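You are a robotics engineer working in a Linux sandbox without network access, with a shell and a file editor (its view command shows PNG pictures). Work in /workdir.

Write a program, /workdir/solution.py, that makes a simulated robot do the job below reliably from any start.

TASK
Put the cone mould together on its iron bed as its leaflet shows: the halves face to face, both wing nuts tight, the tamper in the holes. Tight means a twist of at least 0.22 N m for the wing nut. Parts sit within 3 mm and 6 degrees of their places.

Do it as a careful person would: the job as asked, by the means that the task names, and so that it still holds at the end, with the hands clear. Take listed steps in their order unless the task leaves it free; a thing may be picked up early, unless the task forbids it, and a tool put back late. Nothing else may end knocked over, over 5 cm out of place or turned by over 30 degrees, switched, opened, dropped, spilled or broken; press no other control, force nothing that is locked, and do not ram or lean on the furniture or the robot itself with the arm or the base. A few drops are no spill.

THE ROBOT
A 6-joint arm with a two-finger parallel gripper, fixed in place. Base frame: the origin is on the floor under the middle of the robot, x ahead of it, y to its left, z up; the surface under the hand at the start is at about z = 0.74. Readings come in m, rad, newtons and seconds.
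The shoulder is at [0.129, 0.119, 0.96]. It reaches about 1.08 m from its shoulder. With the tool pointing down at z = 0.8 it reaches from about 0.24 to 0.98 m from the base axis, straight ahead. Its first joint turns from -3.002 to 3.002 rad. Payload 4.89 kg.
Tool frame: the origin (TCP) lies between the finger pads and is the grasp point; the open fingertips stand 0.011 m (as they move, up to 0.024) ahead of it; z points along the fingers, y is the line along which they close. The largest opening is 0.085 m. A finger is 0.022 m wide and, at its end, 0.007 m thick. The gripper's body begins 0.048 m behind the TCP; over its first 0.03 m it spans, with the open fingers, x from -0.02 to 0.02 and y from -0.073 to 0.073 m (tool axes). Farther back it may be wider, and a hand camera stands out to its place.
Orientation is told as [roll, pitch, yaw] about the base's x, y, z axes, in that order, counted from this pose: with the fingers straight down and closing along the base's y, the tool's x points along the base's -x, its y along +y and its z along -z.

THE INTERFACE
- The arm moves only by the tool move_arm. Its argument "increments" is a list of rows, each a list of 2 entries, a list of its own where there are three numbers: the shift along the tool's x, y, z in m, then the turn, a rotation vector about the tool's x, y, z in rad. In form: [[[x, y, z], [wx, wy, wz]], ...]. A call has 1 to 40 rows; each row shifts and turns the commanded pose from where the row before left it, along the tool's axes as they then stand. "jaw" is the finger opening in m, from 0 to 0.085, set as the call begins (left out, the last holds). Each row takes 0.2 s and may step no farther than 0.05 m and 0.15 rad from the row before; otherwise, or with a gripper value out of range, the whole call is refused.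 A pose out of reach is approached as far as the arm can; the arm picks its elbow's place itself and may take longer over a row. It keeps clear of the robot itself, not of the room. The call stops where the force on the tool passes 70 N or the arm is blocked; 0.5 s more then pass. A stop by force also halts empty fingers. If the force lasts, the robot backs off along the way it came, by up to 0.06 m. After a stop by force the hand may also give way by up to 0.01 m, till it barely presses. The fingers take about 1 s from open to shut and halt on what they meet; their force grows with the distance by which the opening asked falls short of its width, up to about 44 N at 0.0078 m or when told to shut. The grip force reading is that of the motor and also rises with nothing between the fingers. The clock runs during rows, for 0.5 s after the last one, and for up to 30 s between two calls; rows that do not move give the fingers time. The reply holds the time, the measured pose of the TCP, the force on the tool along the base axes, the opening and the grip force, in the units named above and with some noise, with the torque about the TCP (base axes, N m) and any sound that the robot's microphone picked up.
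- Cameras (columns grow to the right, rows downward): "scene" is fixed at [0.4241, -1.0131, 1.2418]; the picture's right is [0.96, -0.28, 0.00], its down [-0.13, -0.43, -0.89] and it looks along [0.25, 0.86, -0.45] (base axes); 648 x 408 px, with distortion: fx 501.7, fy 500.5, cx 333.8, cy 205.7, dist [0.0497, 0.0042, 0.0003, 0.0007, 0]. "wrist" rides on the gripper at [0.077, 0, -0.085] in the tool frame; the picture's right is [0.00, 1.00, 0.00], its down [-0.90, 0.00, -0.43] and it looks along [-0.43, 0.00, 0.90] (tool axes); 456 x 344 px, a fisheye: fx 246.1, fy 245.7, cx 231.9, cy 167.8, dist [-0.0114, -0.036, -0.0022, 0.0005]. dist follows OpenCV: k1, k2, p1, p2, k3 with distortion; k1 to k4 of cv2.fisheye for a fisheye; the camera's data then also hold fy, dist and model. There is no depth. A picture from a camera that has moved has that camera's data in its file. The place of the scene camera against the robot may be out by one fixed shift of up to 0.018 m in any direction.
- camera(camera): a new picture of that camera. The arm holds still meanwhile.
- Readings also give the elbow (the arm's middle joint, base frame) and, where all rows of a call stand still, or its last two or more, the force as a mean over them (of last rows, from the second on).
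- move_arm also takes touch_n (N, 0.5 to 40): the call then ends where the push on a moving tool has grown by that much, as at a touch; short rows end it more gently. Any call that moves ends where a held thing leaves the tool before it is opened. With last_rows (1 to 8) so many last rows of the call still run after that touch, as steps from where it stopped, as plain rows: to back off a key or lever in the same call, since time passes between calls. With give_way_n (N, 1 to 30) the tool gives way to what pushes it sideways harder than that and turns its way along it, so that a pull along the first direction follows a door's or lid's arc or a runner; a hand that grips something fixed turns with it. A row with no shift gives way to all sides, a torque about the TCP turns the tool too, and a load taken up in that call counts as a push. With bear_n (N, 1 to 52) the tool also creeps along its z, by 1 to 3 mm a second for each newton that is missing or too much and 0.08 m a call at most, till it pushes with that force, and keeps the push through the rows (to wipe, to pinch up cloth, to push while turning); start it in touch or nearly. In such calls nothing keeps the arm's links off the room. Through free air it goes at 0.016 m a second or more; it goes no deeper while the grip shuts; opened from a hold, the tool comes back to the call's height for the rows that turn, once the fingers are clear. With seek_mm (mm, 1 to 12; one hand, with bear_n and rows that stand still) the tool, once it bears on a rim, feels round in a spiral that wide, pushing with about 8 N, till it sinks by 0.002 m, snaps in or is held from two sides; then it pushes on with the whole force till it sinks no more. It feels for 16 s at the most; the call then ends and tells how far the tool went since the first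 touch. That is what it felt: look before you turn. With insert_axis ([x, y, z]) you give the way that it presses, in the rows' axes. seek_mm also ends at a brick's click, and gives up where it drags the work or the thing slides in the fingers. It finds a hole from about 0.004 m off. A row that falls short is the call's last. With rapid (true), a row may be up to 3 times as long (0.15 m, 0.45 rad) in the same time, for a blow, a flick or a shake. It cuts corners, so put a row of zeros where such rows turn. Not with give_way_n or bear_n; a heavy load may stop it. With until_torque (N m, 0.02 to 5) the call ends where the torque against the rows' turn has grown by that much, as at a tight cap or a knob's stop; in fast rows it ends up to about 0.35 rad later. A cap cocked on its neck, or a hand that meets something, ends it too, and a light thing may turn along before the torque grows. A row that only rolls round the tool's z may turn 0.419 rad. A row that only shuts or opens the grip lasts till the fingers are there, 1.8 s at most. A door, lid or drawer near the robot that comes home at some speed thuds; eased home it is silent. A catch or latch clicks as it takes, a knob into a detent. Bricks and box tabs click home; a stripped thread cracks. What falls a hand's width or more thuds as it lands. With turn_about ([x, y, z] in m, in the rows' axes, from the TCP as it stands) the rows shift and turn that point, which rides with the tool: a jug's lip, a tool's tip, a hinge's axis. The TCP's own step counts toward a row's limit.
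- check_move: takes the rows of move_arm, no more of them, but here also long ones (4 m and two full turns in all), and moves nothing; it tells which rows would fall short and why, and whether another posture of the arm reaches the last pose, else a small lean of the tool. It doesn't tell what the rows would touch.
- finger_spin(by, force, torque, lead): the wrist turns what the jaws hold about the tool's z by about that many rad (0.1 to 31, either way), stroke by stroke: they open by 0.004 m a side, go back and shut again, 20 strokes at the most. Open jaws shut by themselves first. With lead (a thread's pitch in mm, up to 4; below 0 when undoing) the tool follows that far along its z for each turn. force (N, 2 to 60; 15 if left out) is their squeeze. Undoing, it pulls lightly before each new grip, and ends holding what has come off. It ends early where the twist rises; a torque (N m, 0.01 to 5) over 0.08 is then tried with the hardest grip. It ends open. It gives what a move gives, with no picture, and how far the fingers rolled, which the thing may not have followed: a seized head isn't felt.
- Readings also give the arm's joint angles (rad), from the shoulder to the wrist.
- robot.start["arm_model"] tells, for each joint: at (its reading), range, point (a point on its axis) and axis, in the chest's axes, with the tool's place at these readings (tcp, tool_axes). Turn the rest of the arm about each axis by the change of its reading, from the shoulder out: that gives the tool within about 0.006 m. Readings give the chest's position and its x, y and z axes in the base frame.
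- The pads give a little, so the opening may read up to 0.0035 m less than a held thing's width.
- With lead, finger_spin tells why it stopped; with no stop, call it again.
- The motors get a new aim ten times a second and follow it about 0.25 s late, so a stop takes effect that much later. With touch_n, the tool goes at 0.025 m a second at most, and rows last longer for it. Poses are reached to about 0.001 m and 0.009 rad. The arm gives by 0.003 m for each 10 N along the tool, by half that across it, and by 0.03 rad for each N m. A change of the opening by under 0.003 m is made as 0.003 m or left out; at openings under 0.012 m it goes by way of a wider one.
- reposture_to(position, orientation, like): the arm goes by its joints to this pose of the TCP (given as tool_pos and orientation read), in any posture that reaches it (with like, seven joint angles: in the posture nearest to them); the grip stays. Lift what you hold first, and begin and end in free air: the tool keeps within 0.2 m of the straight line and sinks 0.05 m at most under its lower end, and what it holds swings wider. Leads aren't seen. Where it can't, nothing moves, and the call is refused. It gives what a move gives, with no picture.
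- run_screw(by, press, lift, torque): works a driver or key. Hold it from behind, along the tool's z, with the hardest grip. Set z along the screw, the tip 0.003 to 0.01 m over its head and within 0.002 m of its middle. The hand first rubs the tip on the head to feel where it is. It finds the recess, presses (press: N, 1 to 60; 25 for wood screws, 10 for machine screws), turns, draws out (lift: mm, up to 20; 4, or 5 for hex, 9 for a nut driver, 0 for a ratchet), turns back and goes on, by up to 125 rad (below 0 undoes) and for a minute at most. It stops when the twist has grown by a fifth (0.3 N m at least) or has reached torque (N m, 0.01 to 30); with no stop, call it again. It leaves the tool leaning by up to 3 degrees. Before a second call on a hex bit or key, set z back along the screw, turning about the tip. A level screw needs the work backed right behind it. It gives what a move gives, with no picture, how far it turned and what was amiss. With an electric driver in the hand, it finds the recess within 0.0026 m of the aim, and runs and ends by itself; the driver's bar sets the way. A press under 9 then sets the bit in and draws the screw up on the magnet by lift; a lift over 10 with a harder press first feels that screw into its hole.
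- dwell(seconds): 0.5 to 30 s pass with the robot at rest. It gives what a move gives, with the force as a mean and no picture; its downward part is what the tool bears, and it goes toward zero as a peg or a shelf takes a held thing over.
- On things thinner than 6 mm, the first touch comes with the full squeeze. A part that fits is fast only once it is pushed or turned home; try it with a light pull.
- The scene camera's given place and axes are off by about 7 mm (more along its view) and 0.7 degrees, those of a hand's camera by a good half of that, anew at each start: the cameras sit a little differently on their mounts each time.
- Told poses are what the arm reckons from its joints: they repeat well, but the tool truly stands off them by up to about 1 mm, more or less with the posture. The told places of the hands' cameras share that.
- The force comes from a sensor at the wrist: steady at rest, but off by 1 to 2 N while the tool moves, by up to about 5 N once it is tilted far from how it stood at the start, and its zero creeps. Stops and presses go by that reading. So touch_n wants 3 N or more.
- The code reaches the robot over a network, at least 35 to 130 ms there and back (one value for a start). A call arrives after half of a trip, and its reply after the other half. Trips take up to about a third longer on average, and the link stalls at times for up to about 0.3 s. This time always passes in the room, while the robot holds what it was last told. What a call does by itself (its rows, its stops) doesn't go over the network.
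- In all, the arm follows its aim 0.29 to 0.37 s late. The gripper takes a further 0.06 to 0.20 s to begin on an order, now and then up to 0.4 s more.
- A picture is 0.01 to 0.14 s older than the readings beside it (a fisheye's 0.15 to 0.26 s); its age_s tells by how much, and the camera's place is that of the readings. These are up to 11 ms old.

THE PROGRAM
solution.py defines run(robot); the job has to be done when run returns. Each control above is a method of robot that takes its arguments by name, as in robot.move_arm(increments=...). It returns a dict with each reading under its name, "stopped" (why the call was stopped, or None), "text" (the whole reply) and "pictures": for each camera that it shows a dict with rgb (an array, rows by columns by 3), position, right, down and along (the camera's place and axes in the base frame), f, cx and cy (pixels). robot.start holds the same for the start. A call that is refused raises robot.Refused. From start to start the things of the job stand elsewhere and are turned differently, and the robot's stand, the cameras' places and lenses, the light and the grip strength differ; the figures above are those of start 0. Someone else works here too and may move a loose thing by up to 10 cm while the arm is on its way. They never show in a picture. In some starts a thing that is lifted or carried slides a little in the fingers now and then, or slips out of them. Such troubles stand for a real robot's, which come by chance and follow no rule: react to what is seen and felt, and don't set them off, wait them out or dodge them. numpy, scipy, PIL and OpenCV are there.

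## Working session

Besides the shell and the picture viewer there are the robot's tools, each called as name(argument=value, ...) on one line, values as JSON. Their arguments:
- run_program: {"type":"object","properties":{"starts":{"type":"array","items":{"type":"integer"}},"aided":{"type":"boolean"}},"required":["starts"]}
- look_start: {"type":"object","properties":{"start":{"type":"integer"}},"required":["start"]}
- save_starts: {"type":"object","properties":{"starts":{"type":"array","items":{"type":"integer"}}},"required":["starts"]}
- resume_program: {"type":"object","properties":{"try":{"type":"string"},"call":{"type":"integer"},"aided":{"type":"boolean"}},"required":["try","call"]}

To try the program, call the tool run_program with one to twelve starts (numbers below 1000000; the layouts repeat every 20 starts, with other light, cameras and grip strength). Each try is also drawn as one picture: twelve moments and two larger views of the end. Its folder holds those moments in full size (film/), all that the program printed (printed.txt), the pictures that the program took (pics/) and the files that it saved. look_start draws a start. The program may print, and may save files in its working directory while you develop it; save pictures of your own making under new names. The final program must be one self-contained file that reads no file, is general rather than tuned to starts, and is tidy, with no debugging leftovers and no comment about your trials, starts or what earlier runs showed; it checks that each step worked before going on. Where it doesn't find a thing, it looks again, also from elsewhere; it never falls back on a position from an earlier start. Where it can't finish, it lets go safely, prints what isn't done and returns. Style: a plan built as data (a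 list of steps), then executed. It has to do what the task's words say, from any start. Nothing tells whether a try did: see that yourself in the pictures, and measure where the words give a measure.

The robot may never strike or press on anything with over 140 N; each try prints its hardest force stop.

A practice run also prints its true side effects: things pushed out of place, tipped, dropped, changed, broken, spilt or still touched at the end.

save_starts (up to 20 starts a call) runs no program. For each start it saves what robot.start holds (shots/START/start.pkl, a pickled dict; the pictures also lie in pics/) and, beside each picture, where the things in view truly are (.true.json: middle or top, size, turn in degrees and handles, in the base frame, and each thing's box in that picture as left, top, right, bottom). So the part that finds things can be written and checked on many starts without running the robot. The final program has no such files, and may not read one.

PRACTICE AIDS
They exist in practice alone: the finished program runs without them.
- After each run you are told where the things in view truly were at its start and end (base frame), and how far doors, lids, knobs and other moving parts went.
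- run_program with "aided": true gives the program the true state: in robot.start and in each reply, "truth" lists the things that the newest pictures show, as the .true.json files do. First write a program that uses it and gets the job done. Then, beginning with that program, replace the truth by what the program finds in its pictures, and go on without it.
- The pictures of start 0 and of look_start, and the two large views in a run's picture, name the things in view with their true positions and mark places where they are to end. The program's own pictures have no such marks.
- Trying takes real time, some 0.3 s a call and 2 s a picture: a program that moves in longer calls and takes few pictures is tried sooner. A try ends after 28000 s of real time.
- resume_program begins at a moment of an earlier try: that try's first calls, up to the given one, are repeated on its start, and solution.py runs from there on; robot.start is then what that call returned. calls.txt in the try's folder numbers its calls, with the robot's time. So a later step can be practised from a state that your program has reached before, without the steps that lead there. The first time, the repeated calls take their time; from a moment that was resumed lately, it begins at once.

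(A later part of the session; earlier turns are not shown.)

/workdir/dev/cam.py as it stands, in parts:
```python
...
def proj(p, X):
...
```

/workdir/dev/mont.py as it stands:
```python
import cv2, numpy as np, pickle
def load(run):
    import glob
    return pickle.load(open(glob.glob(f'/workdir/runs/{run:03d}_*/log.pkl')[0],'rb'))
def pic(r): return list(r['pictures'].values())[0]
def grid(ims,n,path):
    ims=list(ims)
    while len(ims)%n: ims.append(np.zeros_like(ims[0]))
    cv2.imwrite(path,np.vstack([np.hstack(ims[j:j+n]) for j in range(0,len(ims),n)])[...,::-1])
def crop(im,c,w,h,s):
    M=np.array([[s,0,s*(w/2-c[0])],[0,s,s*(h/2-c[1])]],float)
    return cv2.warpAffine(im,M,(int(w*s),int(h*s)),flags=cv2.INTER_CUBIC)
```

View /workdir/v/b.png

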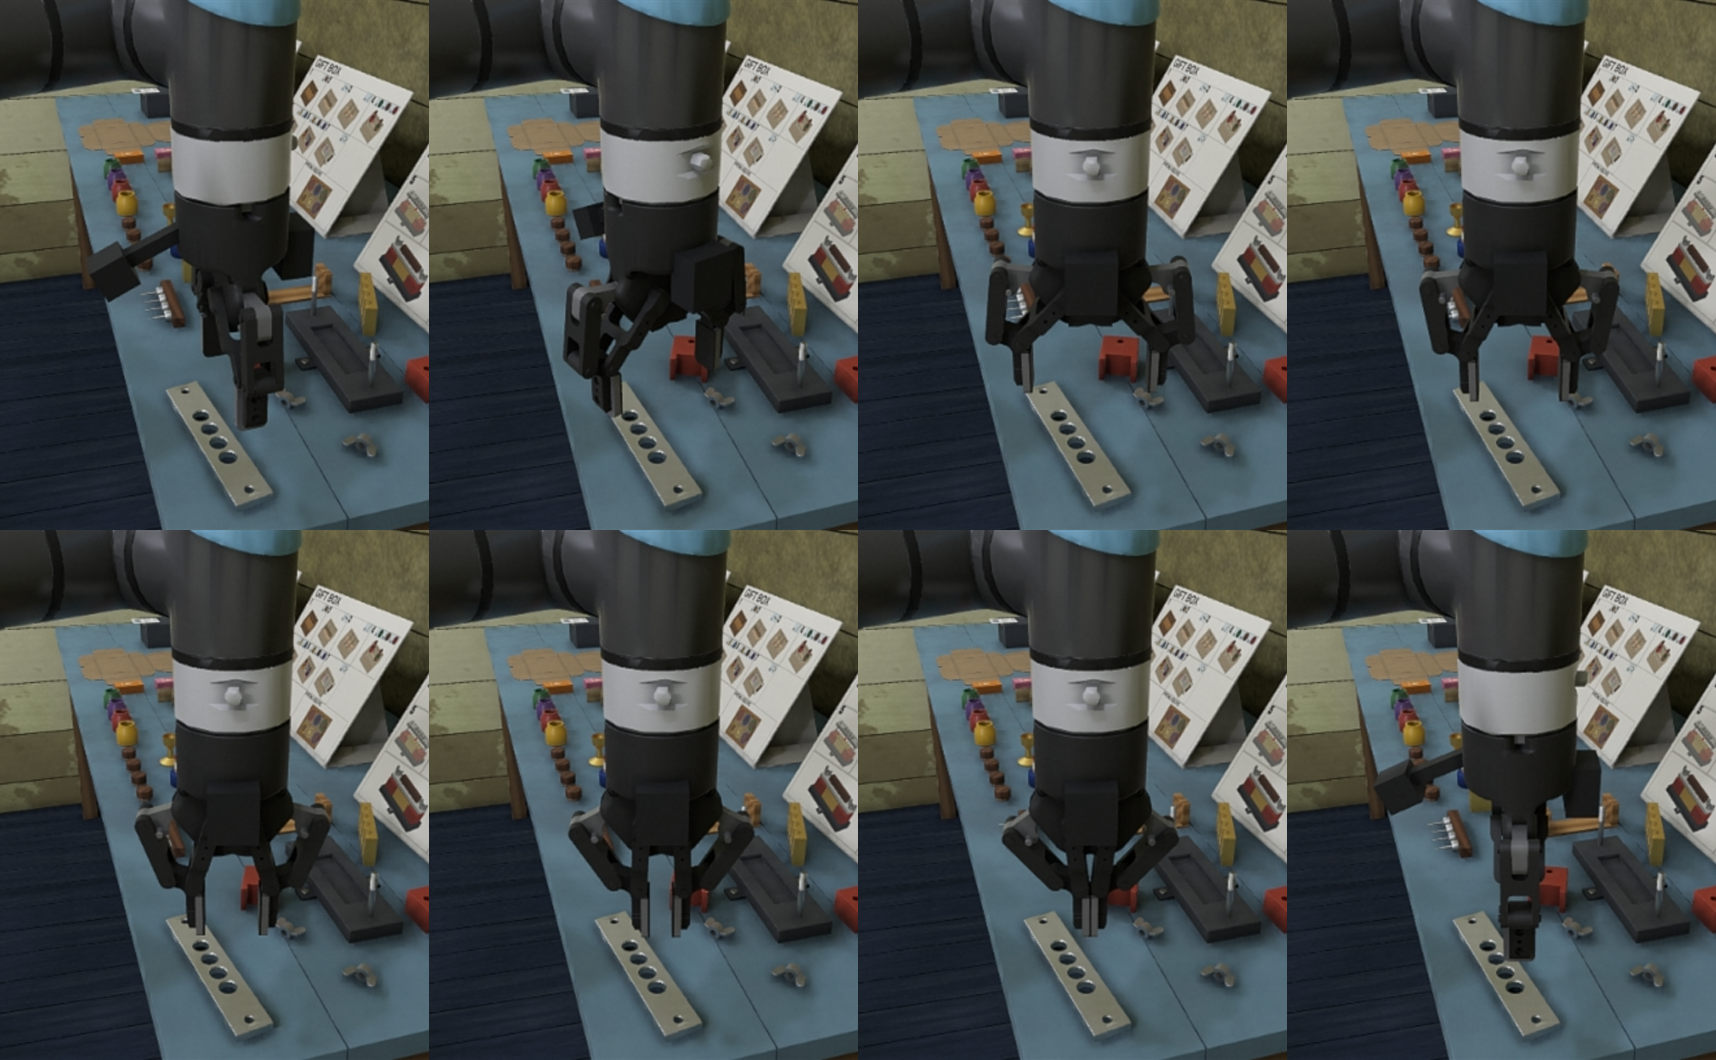

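```bash
cd /workdir; sed -n 49,76p runs/004_start0/printed.txt | cut -c1-130; python3 -c "
import sys; sys.path.insert(0,'dev')
from mont import *
L=load(4)
for i,r in enumerate(L): print(i,r['tag'],r['state']['joint angles'], pic(r)['age_s'],end=' | ')
print([r['state']['text'] for r in L if r['tag']=='nut'][1])
F=[r for r in L if r['tag'] in('fingers',)]
grid([crop(pic(r)['rgb'],(232,260),300,170,2.7) for r in (F[0],F[2],F[4],F[6])],2,'v/b.png')
"
```

```text
go [ 0.775  -0.3336  0.9016] err [ 1.1 -0.5  0.3] [ 0.002 -0.005 -0.001] None [0.1, 0.0, -0.1] 0.0852
go [ 0.7749 -0.2737  0.8728] err [ 1.  -0.5  0.7] [ 0.004 -0.    -0.003] None [-0.4, -0.5, 0.0] 0.0852
go [ 0.7548 -0.343   0.9016] err [ 1.3 -0.4  0.8] [0.0028 0.0002 0.002 ] None [0.0, 0.2, 0.5] 0.0852
go [ 0.7572 -0.36    0.8835] err [ 1.1 -0.7 -0. ] [ 0.002  0.004 -0.005] None [0.4, -0.5, 0.3] 0.0852
go [ 0.6806 -0.36    0.8786] err [ 0.6 -0.3  0.4] [-0.0035  0.001  -0.0019] None [-1.0, -1.0, -0.5] 0.0852
go [ 0.7959 -0.3424  0.8915] err [ 1.2 -0.5  0.5] [ 0.0013 -0.0015  0.    ] None [0.7, 0.0, 0.7] 0.0852
go [ 0.775  -0.3864  0.9016] err [1.2 0.1 0.9] [-0.003 -0.002  0.001] None [0.3, 0.2, -0.5] 0.0852
go [ 0.7749 -0.4463  0.8728] err [0.4 2.8 1.6] [-0.027  -0.0036  0.0011] None [0.2, 0.2, 0.2] 0.0852
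go [ 0.7678 -0.3502  0.9134] err [ 0.4  3.8 -0.5] [-0.0221 -0.002   0.0013] None [-0.9, 0.1, 0.5] 0.0852
go [ 0.65 -0.3   0.92] err [ 0.5  4.1 -1.9] [-0.028  0.     0.   ] None [0.8, 0.0, -0.1] 0.0852
go [ 0.65 -0.3   0.92] err [ 0.5  4.  -2. ] [-0.028  0.     0.   ] None [0.8, 0.1, 0.2] 0.0852
go [ 0.775 -0.175  0.92 ] err [ 0.6  4.4 -5. ] [-0.028 -0.     0.002] None [0.9, 0.1, -0.6] 0.0852
go [ 0.7743 -0.1658  0.8555] err [ 0.6  2.6 -5.7] [-0.0298 -0.0041 -0.001 ] None [0.1, 0.5, 0.9] 0.0852
go [ 0.8014 -0.1862  0.8515] err [ 0.3  2.1 -5. ] [-0.0273  0.002  -0.0022] None [1.3, 0.4, 0.1] 0.0852
go [ 0.7445 -0.1959  0.8485] err [ 0.8  2.6 -5. ] [-0.0249 -0.0026  0.0003] None [-1.1, -0.3, 0.2] 0.0852
go [ 0.7762 -0.1841  0.8555] err [ 0.7  2.3 -4.9] [-0.028  -0.0016 -0.    ] None [0.1, -0.3, 1.1] 0.0852
go [ 0.7762 -0.1841  0.92  ] err [ 0.4  4.3 -4.6] [-0.028  -0.0016 -0.    ] None [1.0, 0.3, -0.3] 0.0852
go [ 0.571 -0.141  0.92 ] err [ 1.1  4.5 -6.6] [-0.028  0.     0.   ] None [0.3, 0.2, 0.4] 0.0852
go [ 0.5716 -0.149   0.8084] err [ 0.4  1.4 -6.2] [-0.0297 -0.0061 -0.0029] None [0.0, 0.0, 0.3] 0.0852
go [ 0.5991 -0.1529  0.8006] err [ 1.   1.5 -6.3] [-0.0222 -0.0025 -0.0019] None [1.1, 1.0, 0.2] 0.0852
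go [ 0.5629 -0.1466  0.8081] err [ 0.4  1.5 -6.9] [-0.0277 -0.002  -0.0012] None [0.4, -0.9, 0.1] 0.0852
go [ 0.57   -0.133   0.8084] err [ 0.7  0.9 -7.1] [-0.0248 -0.0032  0.002 ] None [0.1, 0.1, 0.7] 0.0852
go [ 0.57  -0.133  0.92 ] err [-0.1  4.5 -7.3] [-0.0248 -0.0032  0.002 ] None [0.3, -0.1, -1.6] 0.0852
go [ 0.571 -0.45   0.92 ] err [0.1 3.7 0.9] [-0.026 -0.002 -0.002] None [-0.1, 0.6, 0.8] 0.0852
go [ 0.5713 -0.4537  0.8134] err [0.8 1.3 0.8] [-0.0258 -0.0038 -0.001 ] None [0.4, 0.5, 0.0] 0.0852
go [ 0.5987 -0.4617  0.8066] err [0.7 1.  1. ] [-0.0246 -0.0036 -0.0012] None [0.7, 1.1, 0.2] 0.0852
go [ 0.5573 -0.4594  0.8115] err [0.3 1.4 0.6] [-0.0266 -0.0086 -0.0012] None [-0.2, -0.1, 0.3] 0.0852
go [ 0.5705 -0.4463  0.8134] err [0.9 0.9 0.2] [-0.0208 -0.0027  0.003 ] None [-0.9, 0.8, 0.6] 0.0852
0 hand [-1.084, 0.74, 0.0, 1.014, 1.759, 1.571, -1.086] 0.077 | 1 hand [-1.084, 0.742, 0.0, 1.012, 1.758, 1.571, 0.115] 0.085 | 2 hand [-1.084, 0.742, 0.0, 1.012, 1.756, 1.573, 0.768] 0.106 | 3 hand [-1.084, 0.742, 0.0, 1.012, 1.756, 1.573, 0.766] 0.06 | 4 hand [-1.084, 0.742, 0.0, 1.012, 1.756, 1.573, 0.766] 0.09 | 5 hand [-1.084, 0.742, 0.0, 1.012, 1.756, 1.573, 0.766] 0.1 | 6 hand [-1.084, 0.742, 0.0, 1.012, 1.756, 1.573, 0.766] 0.064 | 7 hand [-1.084, 0.742, 0.0, 1.011, 1.754, 1.567, -0.799] 0.086 | 8 fingers [-0.709, 0.508, 0.0, 1.894, 2.403, 1.569, -2.211] 0.246 | 9 fingers [-0.709, 0.508, 0.0, 1.894, 2.403, 1.569, -2.211] 0.256 | 10 fingers [-0.709, 0.508, 0.0, 1.894, 2.403, 1.569, -2.211] 0.257 | 11 fingers [-0.709, 0.508, 0.0, 1.894, 2.403, 1.569, -2.211] 0.235 | 12 fingers [-0.709, 0.508, 0.0, 1.894, 2.403, 1.569, -2.211] 0.245 | 13 fingers [-0.709, 0.508, 0.0, 1.894, 2.403, 1.569, -2.211] 0.232 | 14 fingers [-0.709, 0.508, 0.0, 1.894, 2.403, 1.569, -2.211] 0.252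 | 15 fingers [-0.709, 0.508, 0.0, 1.894, 2.403, 1.569, -2.211] 0.24 | 16 fingers [-0.709, 0.508, 0.0, 1.894, 2.403, 1.569, -2.211] 0.227 | 17 bed [-0.607, 0.792, 0.0, 1.073, 1.869, 1.567, 0.963] 0.227 | 18 bed [-0.403, 0.749, 0.0, 1.374, 2.33, 2.023, 1.122] 0.236 | 19 bed [-0.632, 0.761, 0.0, 1.131, 1.888, 1.569, 0.066] 0.245 | 20 bed [-0.648, 0.801, 0.0, 1.107, 1.904, 1.571, -0.642] 0.233 | 21 bed [-0.836, 0.552, 0.0, 1.761, 2.665, 1.21, -0.771] 0.232 | 22 bed [-0.494, 1.007, 0.0, 0.709, 1.562, 1.939, -1.164] 0.227 | 23 bed [-0.66, 0.857, 0.0, 0.956, 1.817, 1.573, -2.231] 0.234 | 24 bed [-0.808, 1.349, 0.0, 0.042, 1.037, 1.248, -2.438] 0.23 | 25 bed [-0.588, 0.677, 0.0, 1.367, 2.339, 1.689, -2.81] 0.236 | 26 rest [-0.4, 0.709, 0.0, 1.375, 2.1, 1.597, 1.101] 0.236 | 27 rest [-0.41, 1.042, 0.0, 0.698, 1.349, 1.597, 0.002] 0.251 | 28 rest [-0.552, 0.62, 0.0, 1.625, 2.384, 1.316, -1.138] 0.225 | 29 rest [-0.422, 0.723, 0.0, 1.347, 2.084, 1.595, -2.122] 0.254 | 30 tamper [-0.524, 0.41, 0.0, 2.063, 2.492, 1.593, 0.977] 0.257 | 31 tamper [-0.492, 0.614, 0.0, 1.653, 1.88, 1.623, -0.075] 0.243 | 32 tamper [-0.668, 0.372, 0.0, 2.217, 2.698, 1.306, -1.255] 0.247 | 33 tamper [-0.501, 0.403, 0.0, 2.077, 2.496, 1.59, -2.203] 0.243 | 34 plate [-0.916, 0.653, 0.0, 1.588, 2.265, 1.583, 0.585] 0.255 | 35 plate [-0.836, 0.897, 0.0, 1.091, 1.642, 1.749, -0.4] 0.23 | 36 plate [-1.051, 0.63, 0.0, 1.665, 2.297, 1.279, -1.653] 0.235 | 37 plate [-0.911, 0.644, 0.0, 1.604, 2.267, 1.581, -2.616] 0.244 | 38 nut [-0.82, 1.042, 0.0, 0.901, 1.963, 1.587, 0.675] 0.256 | 39 nut [-0.787, 1.447, 0.0, 0.045, 1.248, 1.639, -0.012] 0.244 | 40 nut [-0.873, 0.892, 0.0, 1.326, 2.508, 1.344, -1.108] 0.225 | 41 nut [-0.775, 0.927, 0.0, 1.19, 2.272, 1.628, -2.124] 0.244 | 42 clamp [-0.574, 0.703, 0.0, 1.51, 2.353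, 1.656, 1.274] 0.236 | 43 clamp [-0.613, 0.932, 0.0, 0.969, 1.648, 1.599, 0.159] 0.231 | 44 clamp [-0.719, 0.627, 0.0, 1.784, 2.733, 1.391, -0.958] 0.226 | 45 clamp [-0.599, 0.705, 0.0, 1.496, 2.342, 1.655, -1.951] 0.244 | 46 half [-0.201, 0.85, 0.0, 1.318, 2.264, 1.705, 1.646] 0.237 | 47 half [-0.286, 1.054, 0.0, 0.824, 1.634, 1.511, 0.471] 0.245 | 48 half [-0.279, 0.752, 0.0, 1.665, 2.791, 1.545, -0.546] 0.254 | 49 half [-0.215, 0.845, 0.0, 1.325, 2.272, 1.703, -1.569] 0.229 | time: 180.7
tool_pos: [0.7436, -0.5203, 0.785]
orientation: [-0.064, 0.246, -0.776]
wrist_force: [0.7, 0.8, 0.5]
wrist_torque: [-0.1, 0.08, 0.03]
width: 0.0852
grasp_force: 0.0
joint angles: [-0.787, 1.447, 0.0, 0.045, 1.248, 1.639, -0.012]
elbow: [0.3622, -0.2939, 1.0131]
out of reach, approached as far as the arm can: row 7 (row 7: joint 3 at its end (1 is at the shoulder); short by 0.004 m and 0.122 rad)
joints allow a turn about the tool's z of: [2.967, -2.967]
chest position: [0.0001, -0.0001, 0.9599]
chest axes: [[1.0, 0.0, 0.0], [0.0, 1.0, 0.0], [0.0, 0.0, 1.0]]
```

View /workdir/v/b.png

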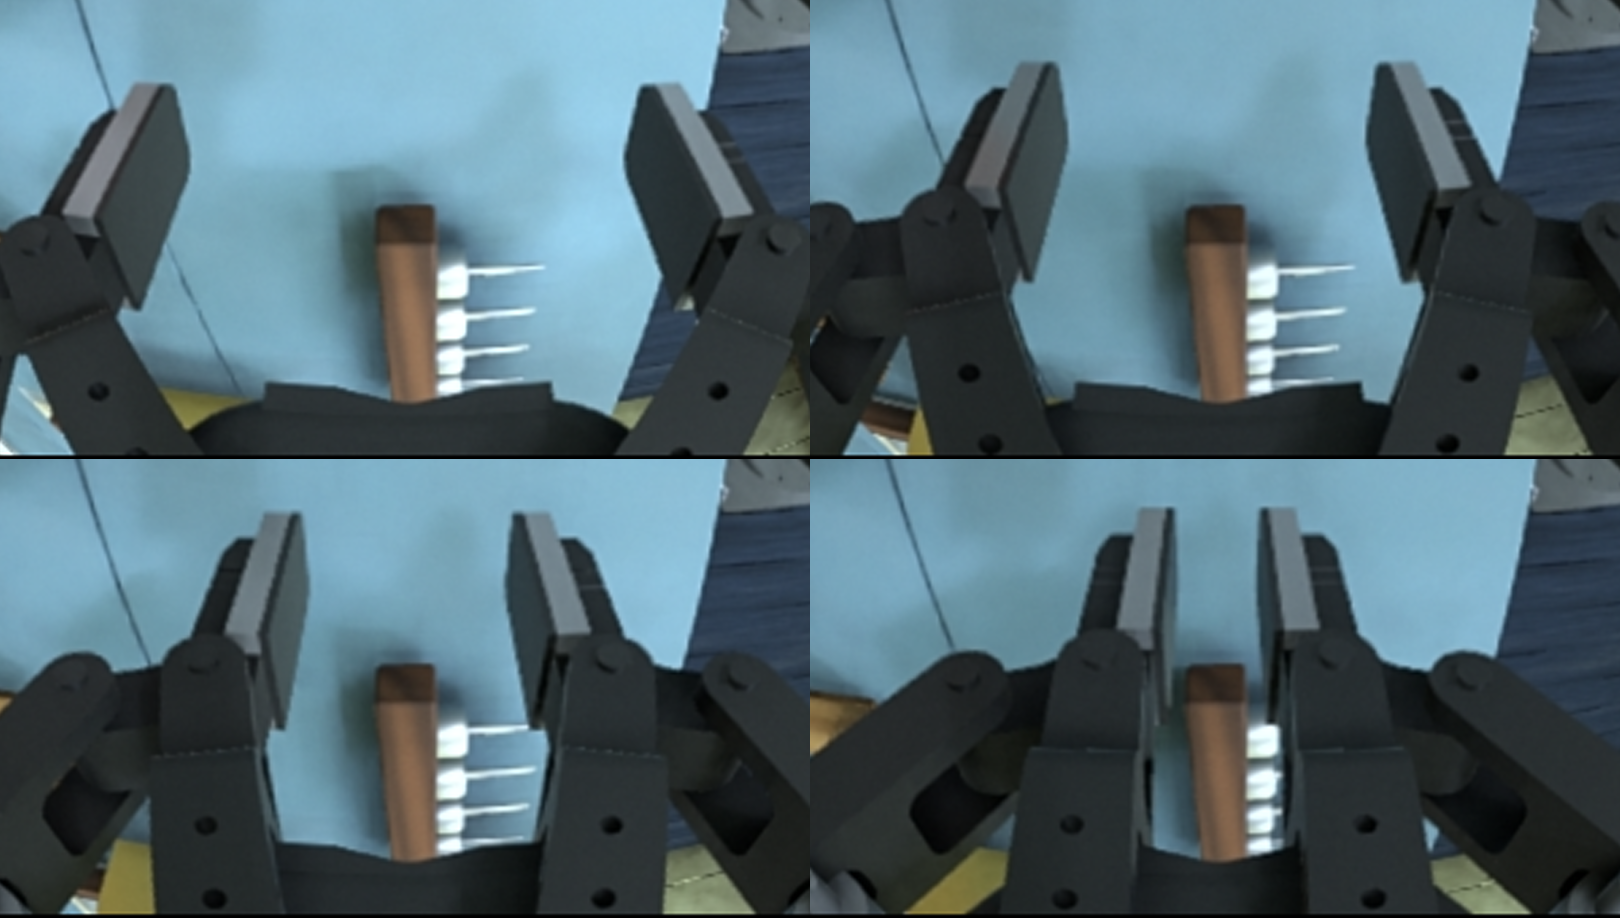

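```bash
cd /workdir; mkdir -p src; cat > src/a_geometry.py <<'E'
import itertools
from dataclasses import dataclass, field

import cv2
import numpy as np
from scipy import ndimage
from scipy.spatial.transform import Rotation

MM = 0.001
X, Y, Z = np.eye(3)


# ------------------------------------------------------------------ poses (4 x 4 matrices)

def shift(x=0.0, y=0.0, z=0.0):
    pose = np.eye(4)
    pose[:3, 3] = x, y, z
    return pose


def turn(axis, angle=1.0):
    pose = np.eye(4)
    pose[:3, :3] = cv2.Rodrigues(np.asarray(axis, float) * angle)[0]
    return pose


def inverse(pose):
    back = np.eye(4)
    back[:3, :3] = pose[:3, :3].T
    back[:3, 3] = -pose[:3, :3].T @ pose[:3, 3]
    return back


def carry(pose, points):
    return np.asarray(points) @ pose[:3, :3].T + pose[:3, 3]


def rotation_vector(matrix):
    return Rotation.from_matrix(matrix[:3, :3]).as_rotvec()


def nudged(pose, step):
    """The pose shifted by step[:3] and turned about its own origin by step[3:], in outer axes."""
    new = turn(step[3:]) @ pose
    new[:3, 3] = pose[:3, 3] + step[:3]
    return new


def difference(pose, other):
    """The step that nudges other onto pose."""
    return np.r_[pose[:3, 3] - other[:3, 3], rotation_vector(pose[:3, :3] @ other[:3, :3].T)]


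def apart(pose, other):
    step = difference(pose, other)
    return np.linalg.norm(step[:3]), np.linalg.norm(step[3:])


def unit(vectors):
    return vectors / (np.linalg.norm(vectors, axis=-1, keepdims=True) + 1e-12)


def heading(vector):
    return np.arctan2(vector[1], vector[0])


# ------------------------------------------------------------------ shapes (drawn in mm, kept in m)

def rectangle(x0, x1, y0, y1):
    return np.array([(x0, y0), (x1, y0), (x1, y1), (x0, y1)], float)


def arc(x, y, radius, start=0.0, end=2 * np.pi, count=17):
    angles = np.linspace(start, end, count)
    return np.c_[x + radius * np.cos(angles), y + radius * np.sin(angles)]


def level(outline, z):
    return np.c_[outline, np.full(len(outline), z)]


class Shape:
    """A rigid thing: convex solids that hide and collide, edges that show, and a coloured skin."""

    SIDES = 14

    def __init__(self, spacing=2.0):
        self.spacing = spacing
        self.planes = np.zeros((0, self.SIDES, 4))
        self.corners = []
        self.points, self.tangents = np.zeros((0, 3)), np.zeros((0, 3))
        self.rounds = []
        self.skin, self.normals, self.colours = np.zeros((0, 3)), np.zeros((0, 3)), np.zeros(0, int)

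    def line(self, path, closed=False, pose=np.eye(4)):
        path = carry(pose, np.array(path, float))
        for a, b in zip(path, np.roll(path, -1, 0) if closed else path[1:]):
            count = max(1, int(round(np.linalg.norm(b - a) / self.spacing)))
            places = a + np.outer((np.arange(count) + 0.5) / count, b - a)
            self.points = np.vstack([self.points, places * MM])
            self.tangents = np.vstack([self.tangents, np.tile(unit(b - a), (count, 1))])

    def ring(self, x, y, radius, z, start=0.0, end=2 * np.pi):
        count = max(6, int(round(radius * abs(end - start) / self.spacing * 1.5)))
        angles = start + (end - start) * (np.arange(count) + 0.5) / count
        across = np.c_[np.cos(angles), np.sin(angles), np.zeros(count)]
        self.points = np.vstack([self.points, ([x, y, z] + radius * across) * MM])
        self.tangents = np.vstack([self.tangents, np.cross(Z, across)])

    def frame(self, outline, z0, z1, pose=np.eye(4)):
        """All edges of a prism."""
        self.line(level(outline, z0), True, pose)
        self.line(level(outline, z1), True, pose)
        for x, y in outline:
            self.line([(x, y, z0), (x, y, z1)], False, pose)

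    def solid(self, outline, z0, z1, colour, pose=np.eye(4)):
        """A prism over a convex, counter-clockwise outline."""
        after = np.roll(outline, -1, 0)
        outward = level(unit((after - outline)[:, ::-1] * [1, -1]), 0.0)
        normals = np.vstack([outward, Z, -Z]) @ pose[:3, :3].T
        anchors = carry(pose, np.vstack([level(outline, z0), (0, 0, z1), (0, 0, z0)])) * MM
        planes = np.c_[normals, -np.sum(normals * anchors, 1)]
        self.planes = np.vstack([self.planes, [planes[np.arange(self.SIDES) % len(planes)]]])
        self.corners.append(carry(pose, np.vstack([level(outline, z0), level(outline, z1)])) * MM)

        def spread(low, high):
            count = max(1, int(round((high - low) / (2 * self.spacing))))
            return low + (high - low) * (np.arange(count) + 0.5) / count

        grid = np.array(list(itertools.product(*map(spread, outline.min(0), outline.max(0)))))
        grid = grid[np.all(np.einsum("pij,ij->pi", grid[:, None] - outline, outward[:, :2]) < 0, 1)]
        faces = [(level(grid, z1), Z), (level(grid, z0), -Z)]
        for a, b, normal in zip(outline, after, outward):
            run = a + np.outer(spread(0, np.linalg.norm(b - a)), unit(b - a))
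            faces += [(level(run, z), normal) for z in spread(z0, z1)]
        for places, normal in faces:
            self.skin = np.vstack([self.skin, carry(pose, places) * MM])
            self.normals = np.vstack([self.normals, np.tile(pose[:3, :3] @ normal, (len(places), 1))])
            self.colours = np.r_[self.colours, [colour] * len(places)].astype(int)
        outside = self.distance(self.skin + 0.1 * MM * self.normals) > 0
        self.skin, self.normals, self.colours = (a[outside] for a in (self.skin, self.normals, self.colours))

    def block(self, outline, z0, z1, colour, pose=np.eye(4)):
        self.solid(outline, z0, z1, colour, pose)
        self.frame(outline, z0, z1, pose)

    def rod(self, x, y, radius, z0, z1, colour, rims=(), top_radius=None):
        """A cylinder or cone along z, whose outline depends on where it is seen from."""
        top_radius = radius if top_radius is None else top_radius
        self.solid(arc(x, y, min(radius, top_radius), count=13)[:-1], z0, z1, colour)
        count = max(2, int(round((z1 - z0) / self.spacing)))
        for share in (np.arange(count) + 0.5) / count:
            self.rounds.append(np.array([x, y, z0 + share * (z1 - z0), radius + share * (top_radius - radius)]) * MM)
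        for z in rims:
            self.ring(x, y, radius if z == z0 else top_radius, z)

    def distance(self, points):
        """Distance from the nearest solid, negative inside and too small near corners."""
        heights = points @ self.planes[..., :3].reshape(-1, 3).T + self.planes[..., 3].ravel()
        return heights.reshape(len(points), -1, self.SIDES).max(2).min(1)

    def hides(self, eye, points, grown=-0.25 * MM):
        """Which points lie behind a solid, seen from the eye."""
        normals, offsets = self.planes[..., :3], self.planes[..., 3] - grown
        start = normals @ eye + offsets
        rate = ((points - eye) @ normals.reshape(-1, 3).T).reshape(len(points), *start.shape)
        crossing = -start / np.where(np.abs(rate) < 1e-12, 1e-12, rate)
        enter = np.where(rate < 0, crossing, 0.0).max(2)
        leave = np.where(rate >= 0, crossing, 1.0).min(2)
        return np.any(np.maximum(enter, 0.0) < np.minimum(leave, 1.0), 1)

    def edges(self, eye):
        """Edge points and their tangents, with the outlines of the rods as the eye sees them."""
        if not self.rounds:
            return self.points, self.tangents
        centres, radii = np.array(self.rounds)[:, :3], np.array(self.rounds)[:, 3:]
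        toward = (eye - centres) * [1, 1, 0]
        near = np.clip(radii / (np.linalg.norm(toward, axis=1, keepdims=True) + 1e-9), 0, 1)
        toward = unit(toward)
        sides = [centres + radii * (near * toward + sign * np.sqrt(1 - near ** 2) * np.cross(Z, toward))
                 for sign in (1, -1)]
        return np.vstack([self.points] + sides), np.vstack([self.tangents, np.tile(Z, (2 * len(centres), 1))])
E
cat > dev/tri.py <<'E'
import sys; sys.path.insert(0,'/workdir/dev')
from mont import *; from cam import *
def ortho(p,c,z,w,h,s=5000,yaw=0):
    u,v=np.meshgrid((np.arange(int(w*s))+.5)/s-w/2,h/2-(np.arange(int(h*s))+.5)/s)
    P=np.c_[c[0]+np.cos(yaw)*u.ravel()-np.sin(yaw)*v.ravel(),c[1]+np.sin(yaw)*u.ravel()+np.cos(yaw)*v.ravel(),np.full(u.size,z)]
    q=proj(p,P).astype(np.float32).reshape(*u.shape,2)
    im=cv2.remap(p['rgb'],q[...,0],q[...,1],cv2.INTER_CUBIC)
    for k in range(-20,21):
        x=int((w/2+k*0.01)*s); y=int((h/2+k*0.01)*s)
        cv2.line(im,(x,0),(x,8 if k else 20),(255,0,0),1); cv2.line(im,(0,y),(8 if k else 20,y),(255,0,0),1)
    return im
if __name__=='__main__':
    L=load(4);M=load(3)
    a=[ortho(pic(L[i]),(0.775,-0.37),0.758,0.3,0.13,2800,np.pi/2) for i in (17,20,23,21)]
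    b=[ortho(pic(L[i]),(0.599,-0.499),0.75,0.3,0.13,2800,np.radians(99)) for i in (34,)]+[ortho(pic(M[i]),(0.571,-0.141),0.749,0.15,0.065,5600,np.radians(88)) for i in (11,)]
    c=[ortho(pic(M[i]),(0.724,-0.508),0.7485,0.075,0.0325,11200,np.radians(-52)) for i in (22,)]+[ortho(pic(M[i]),(0.668,-0.332),0.774,0.15,0.065,5600,np.radians(66)) for i in (24,)]
    grid([x[:363,:839] for x in a+b+c],2,'/workdir/v/a.png')
E
python3 dev/tri.py
```

```text
(no output)
```

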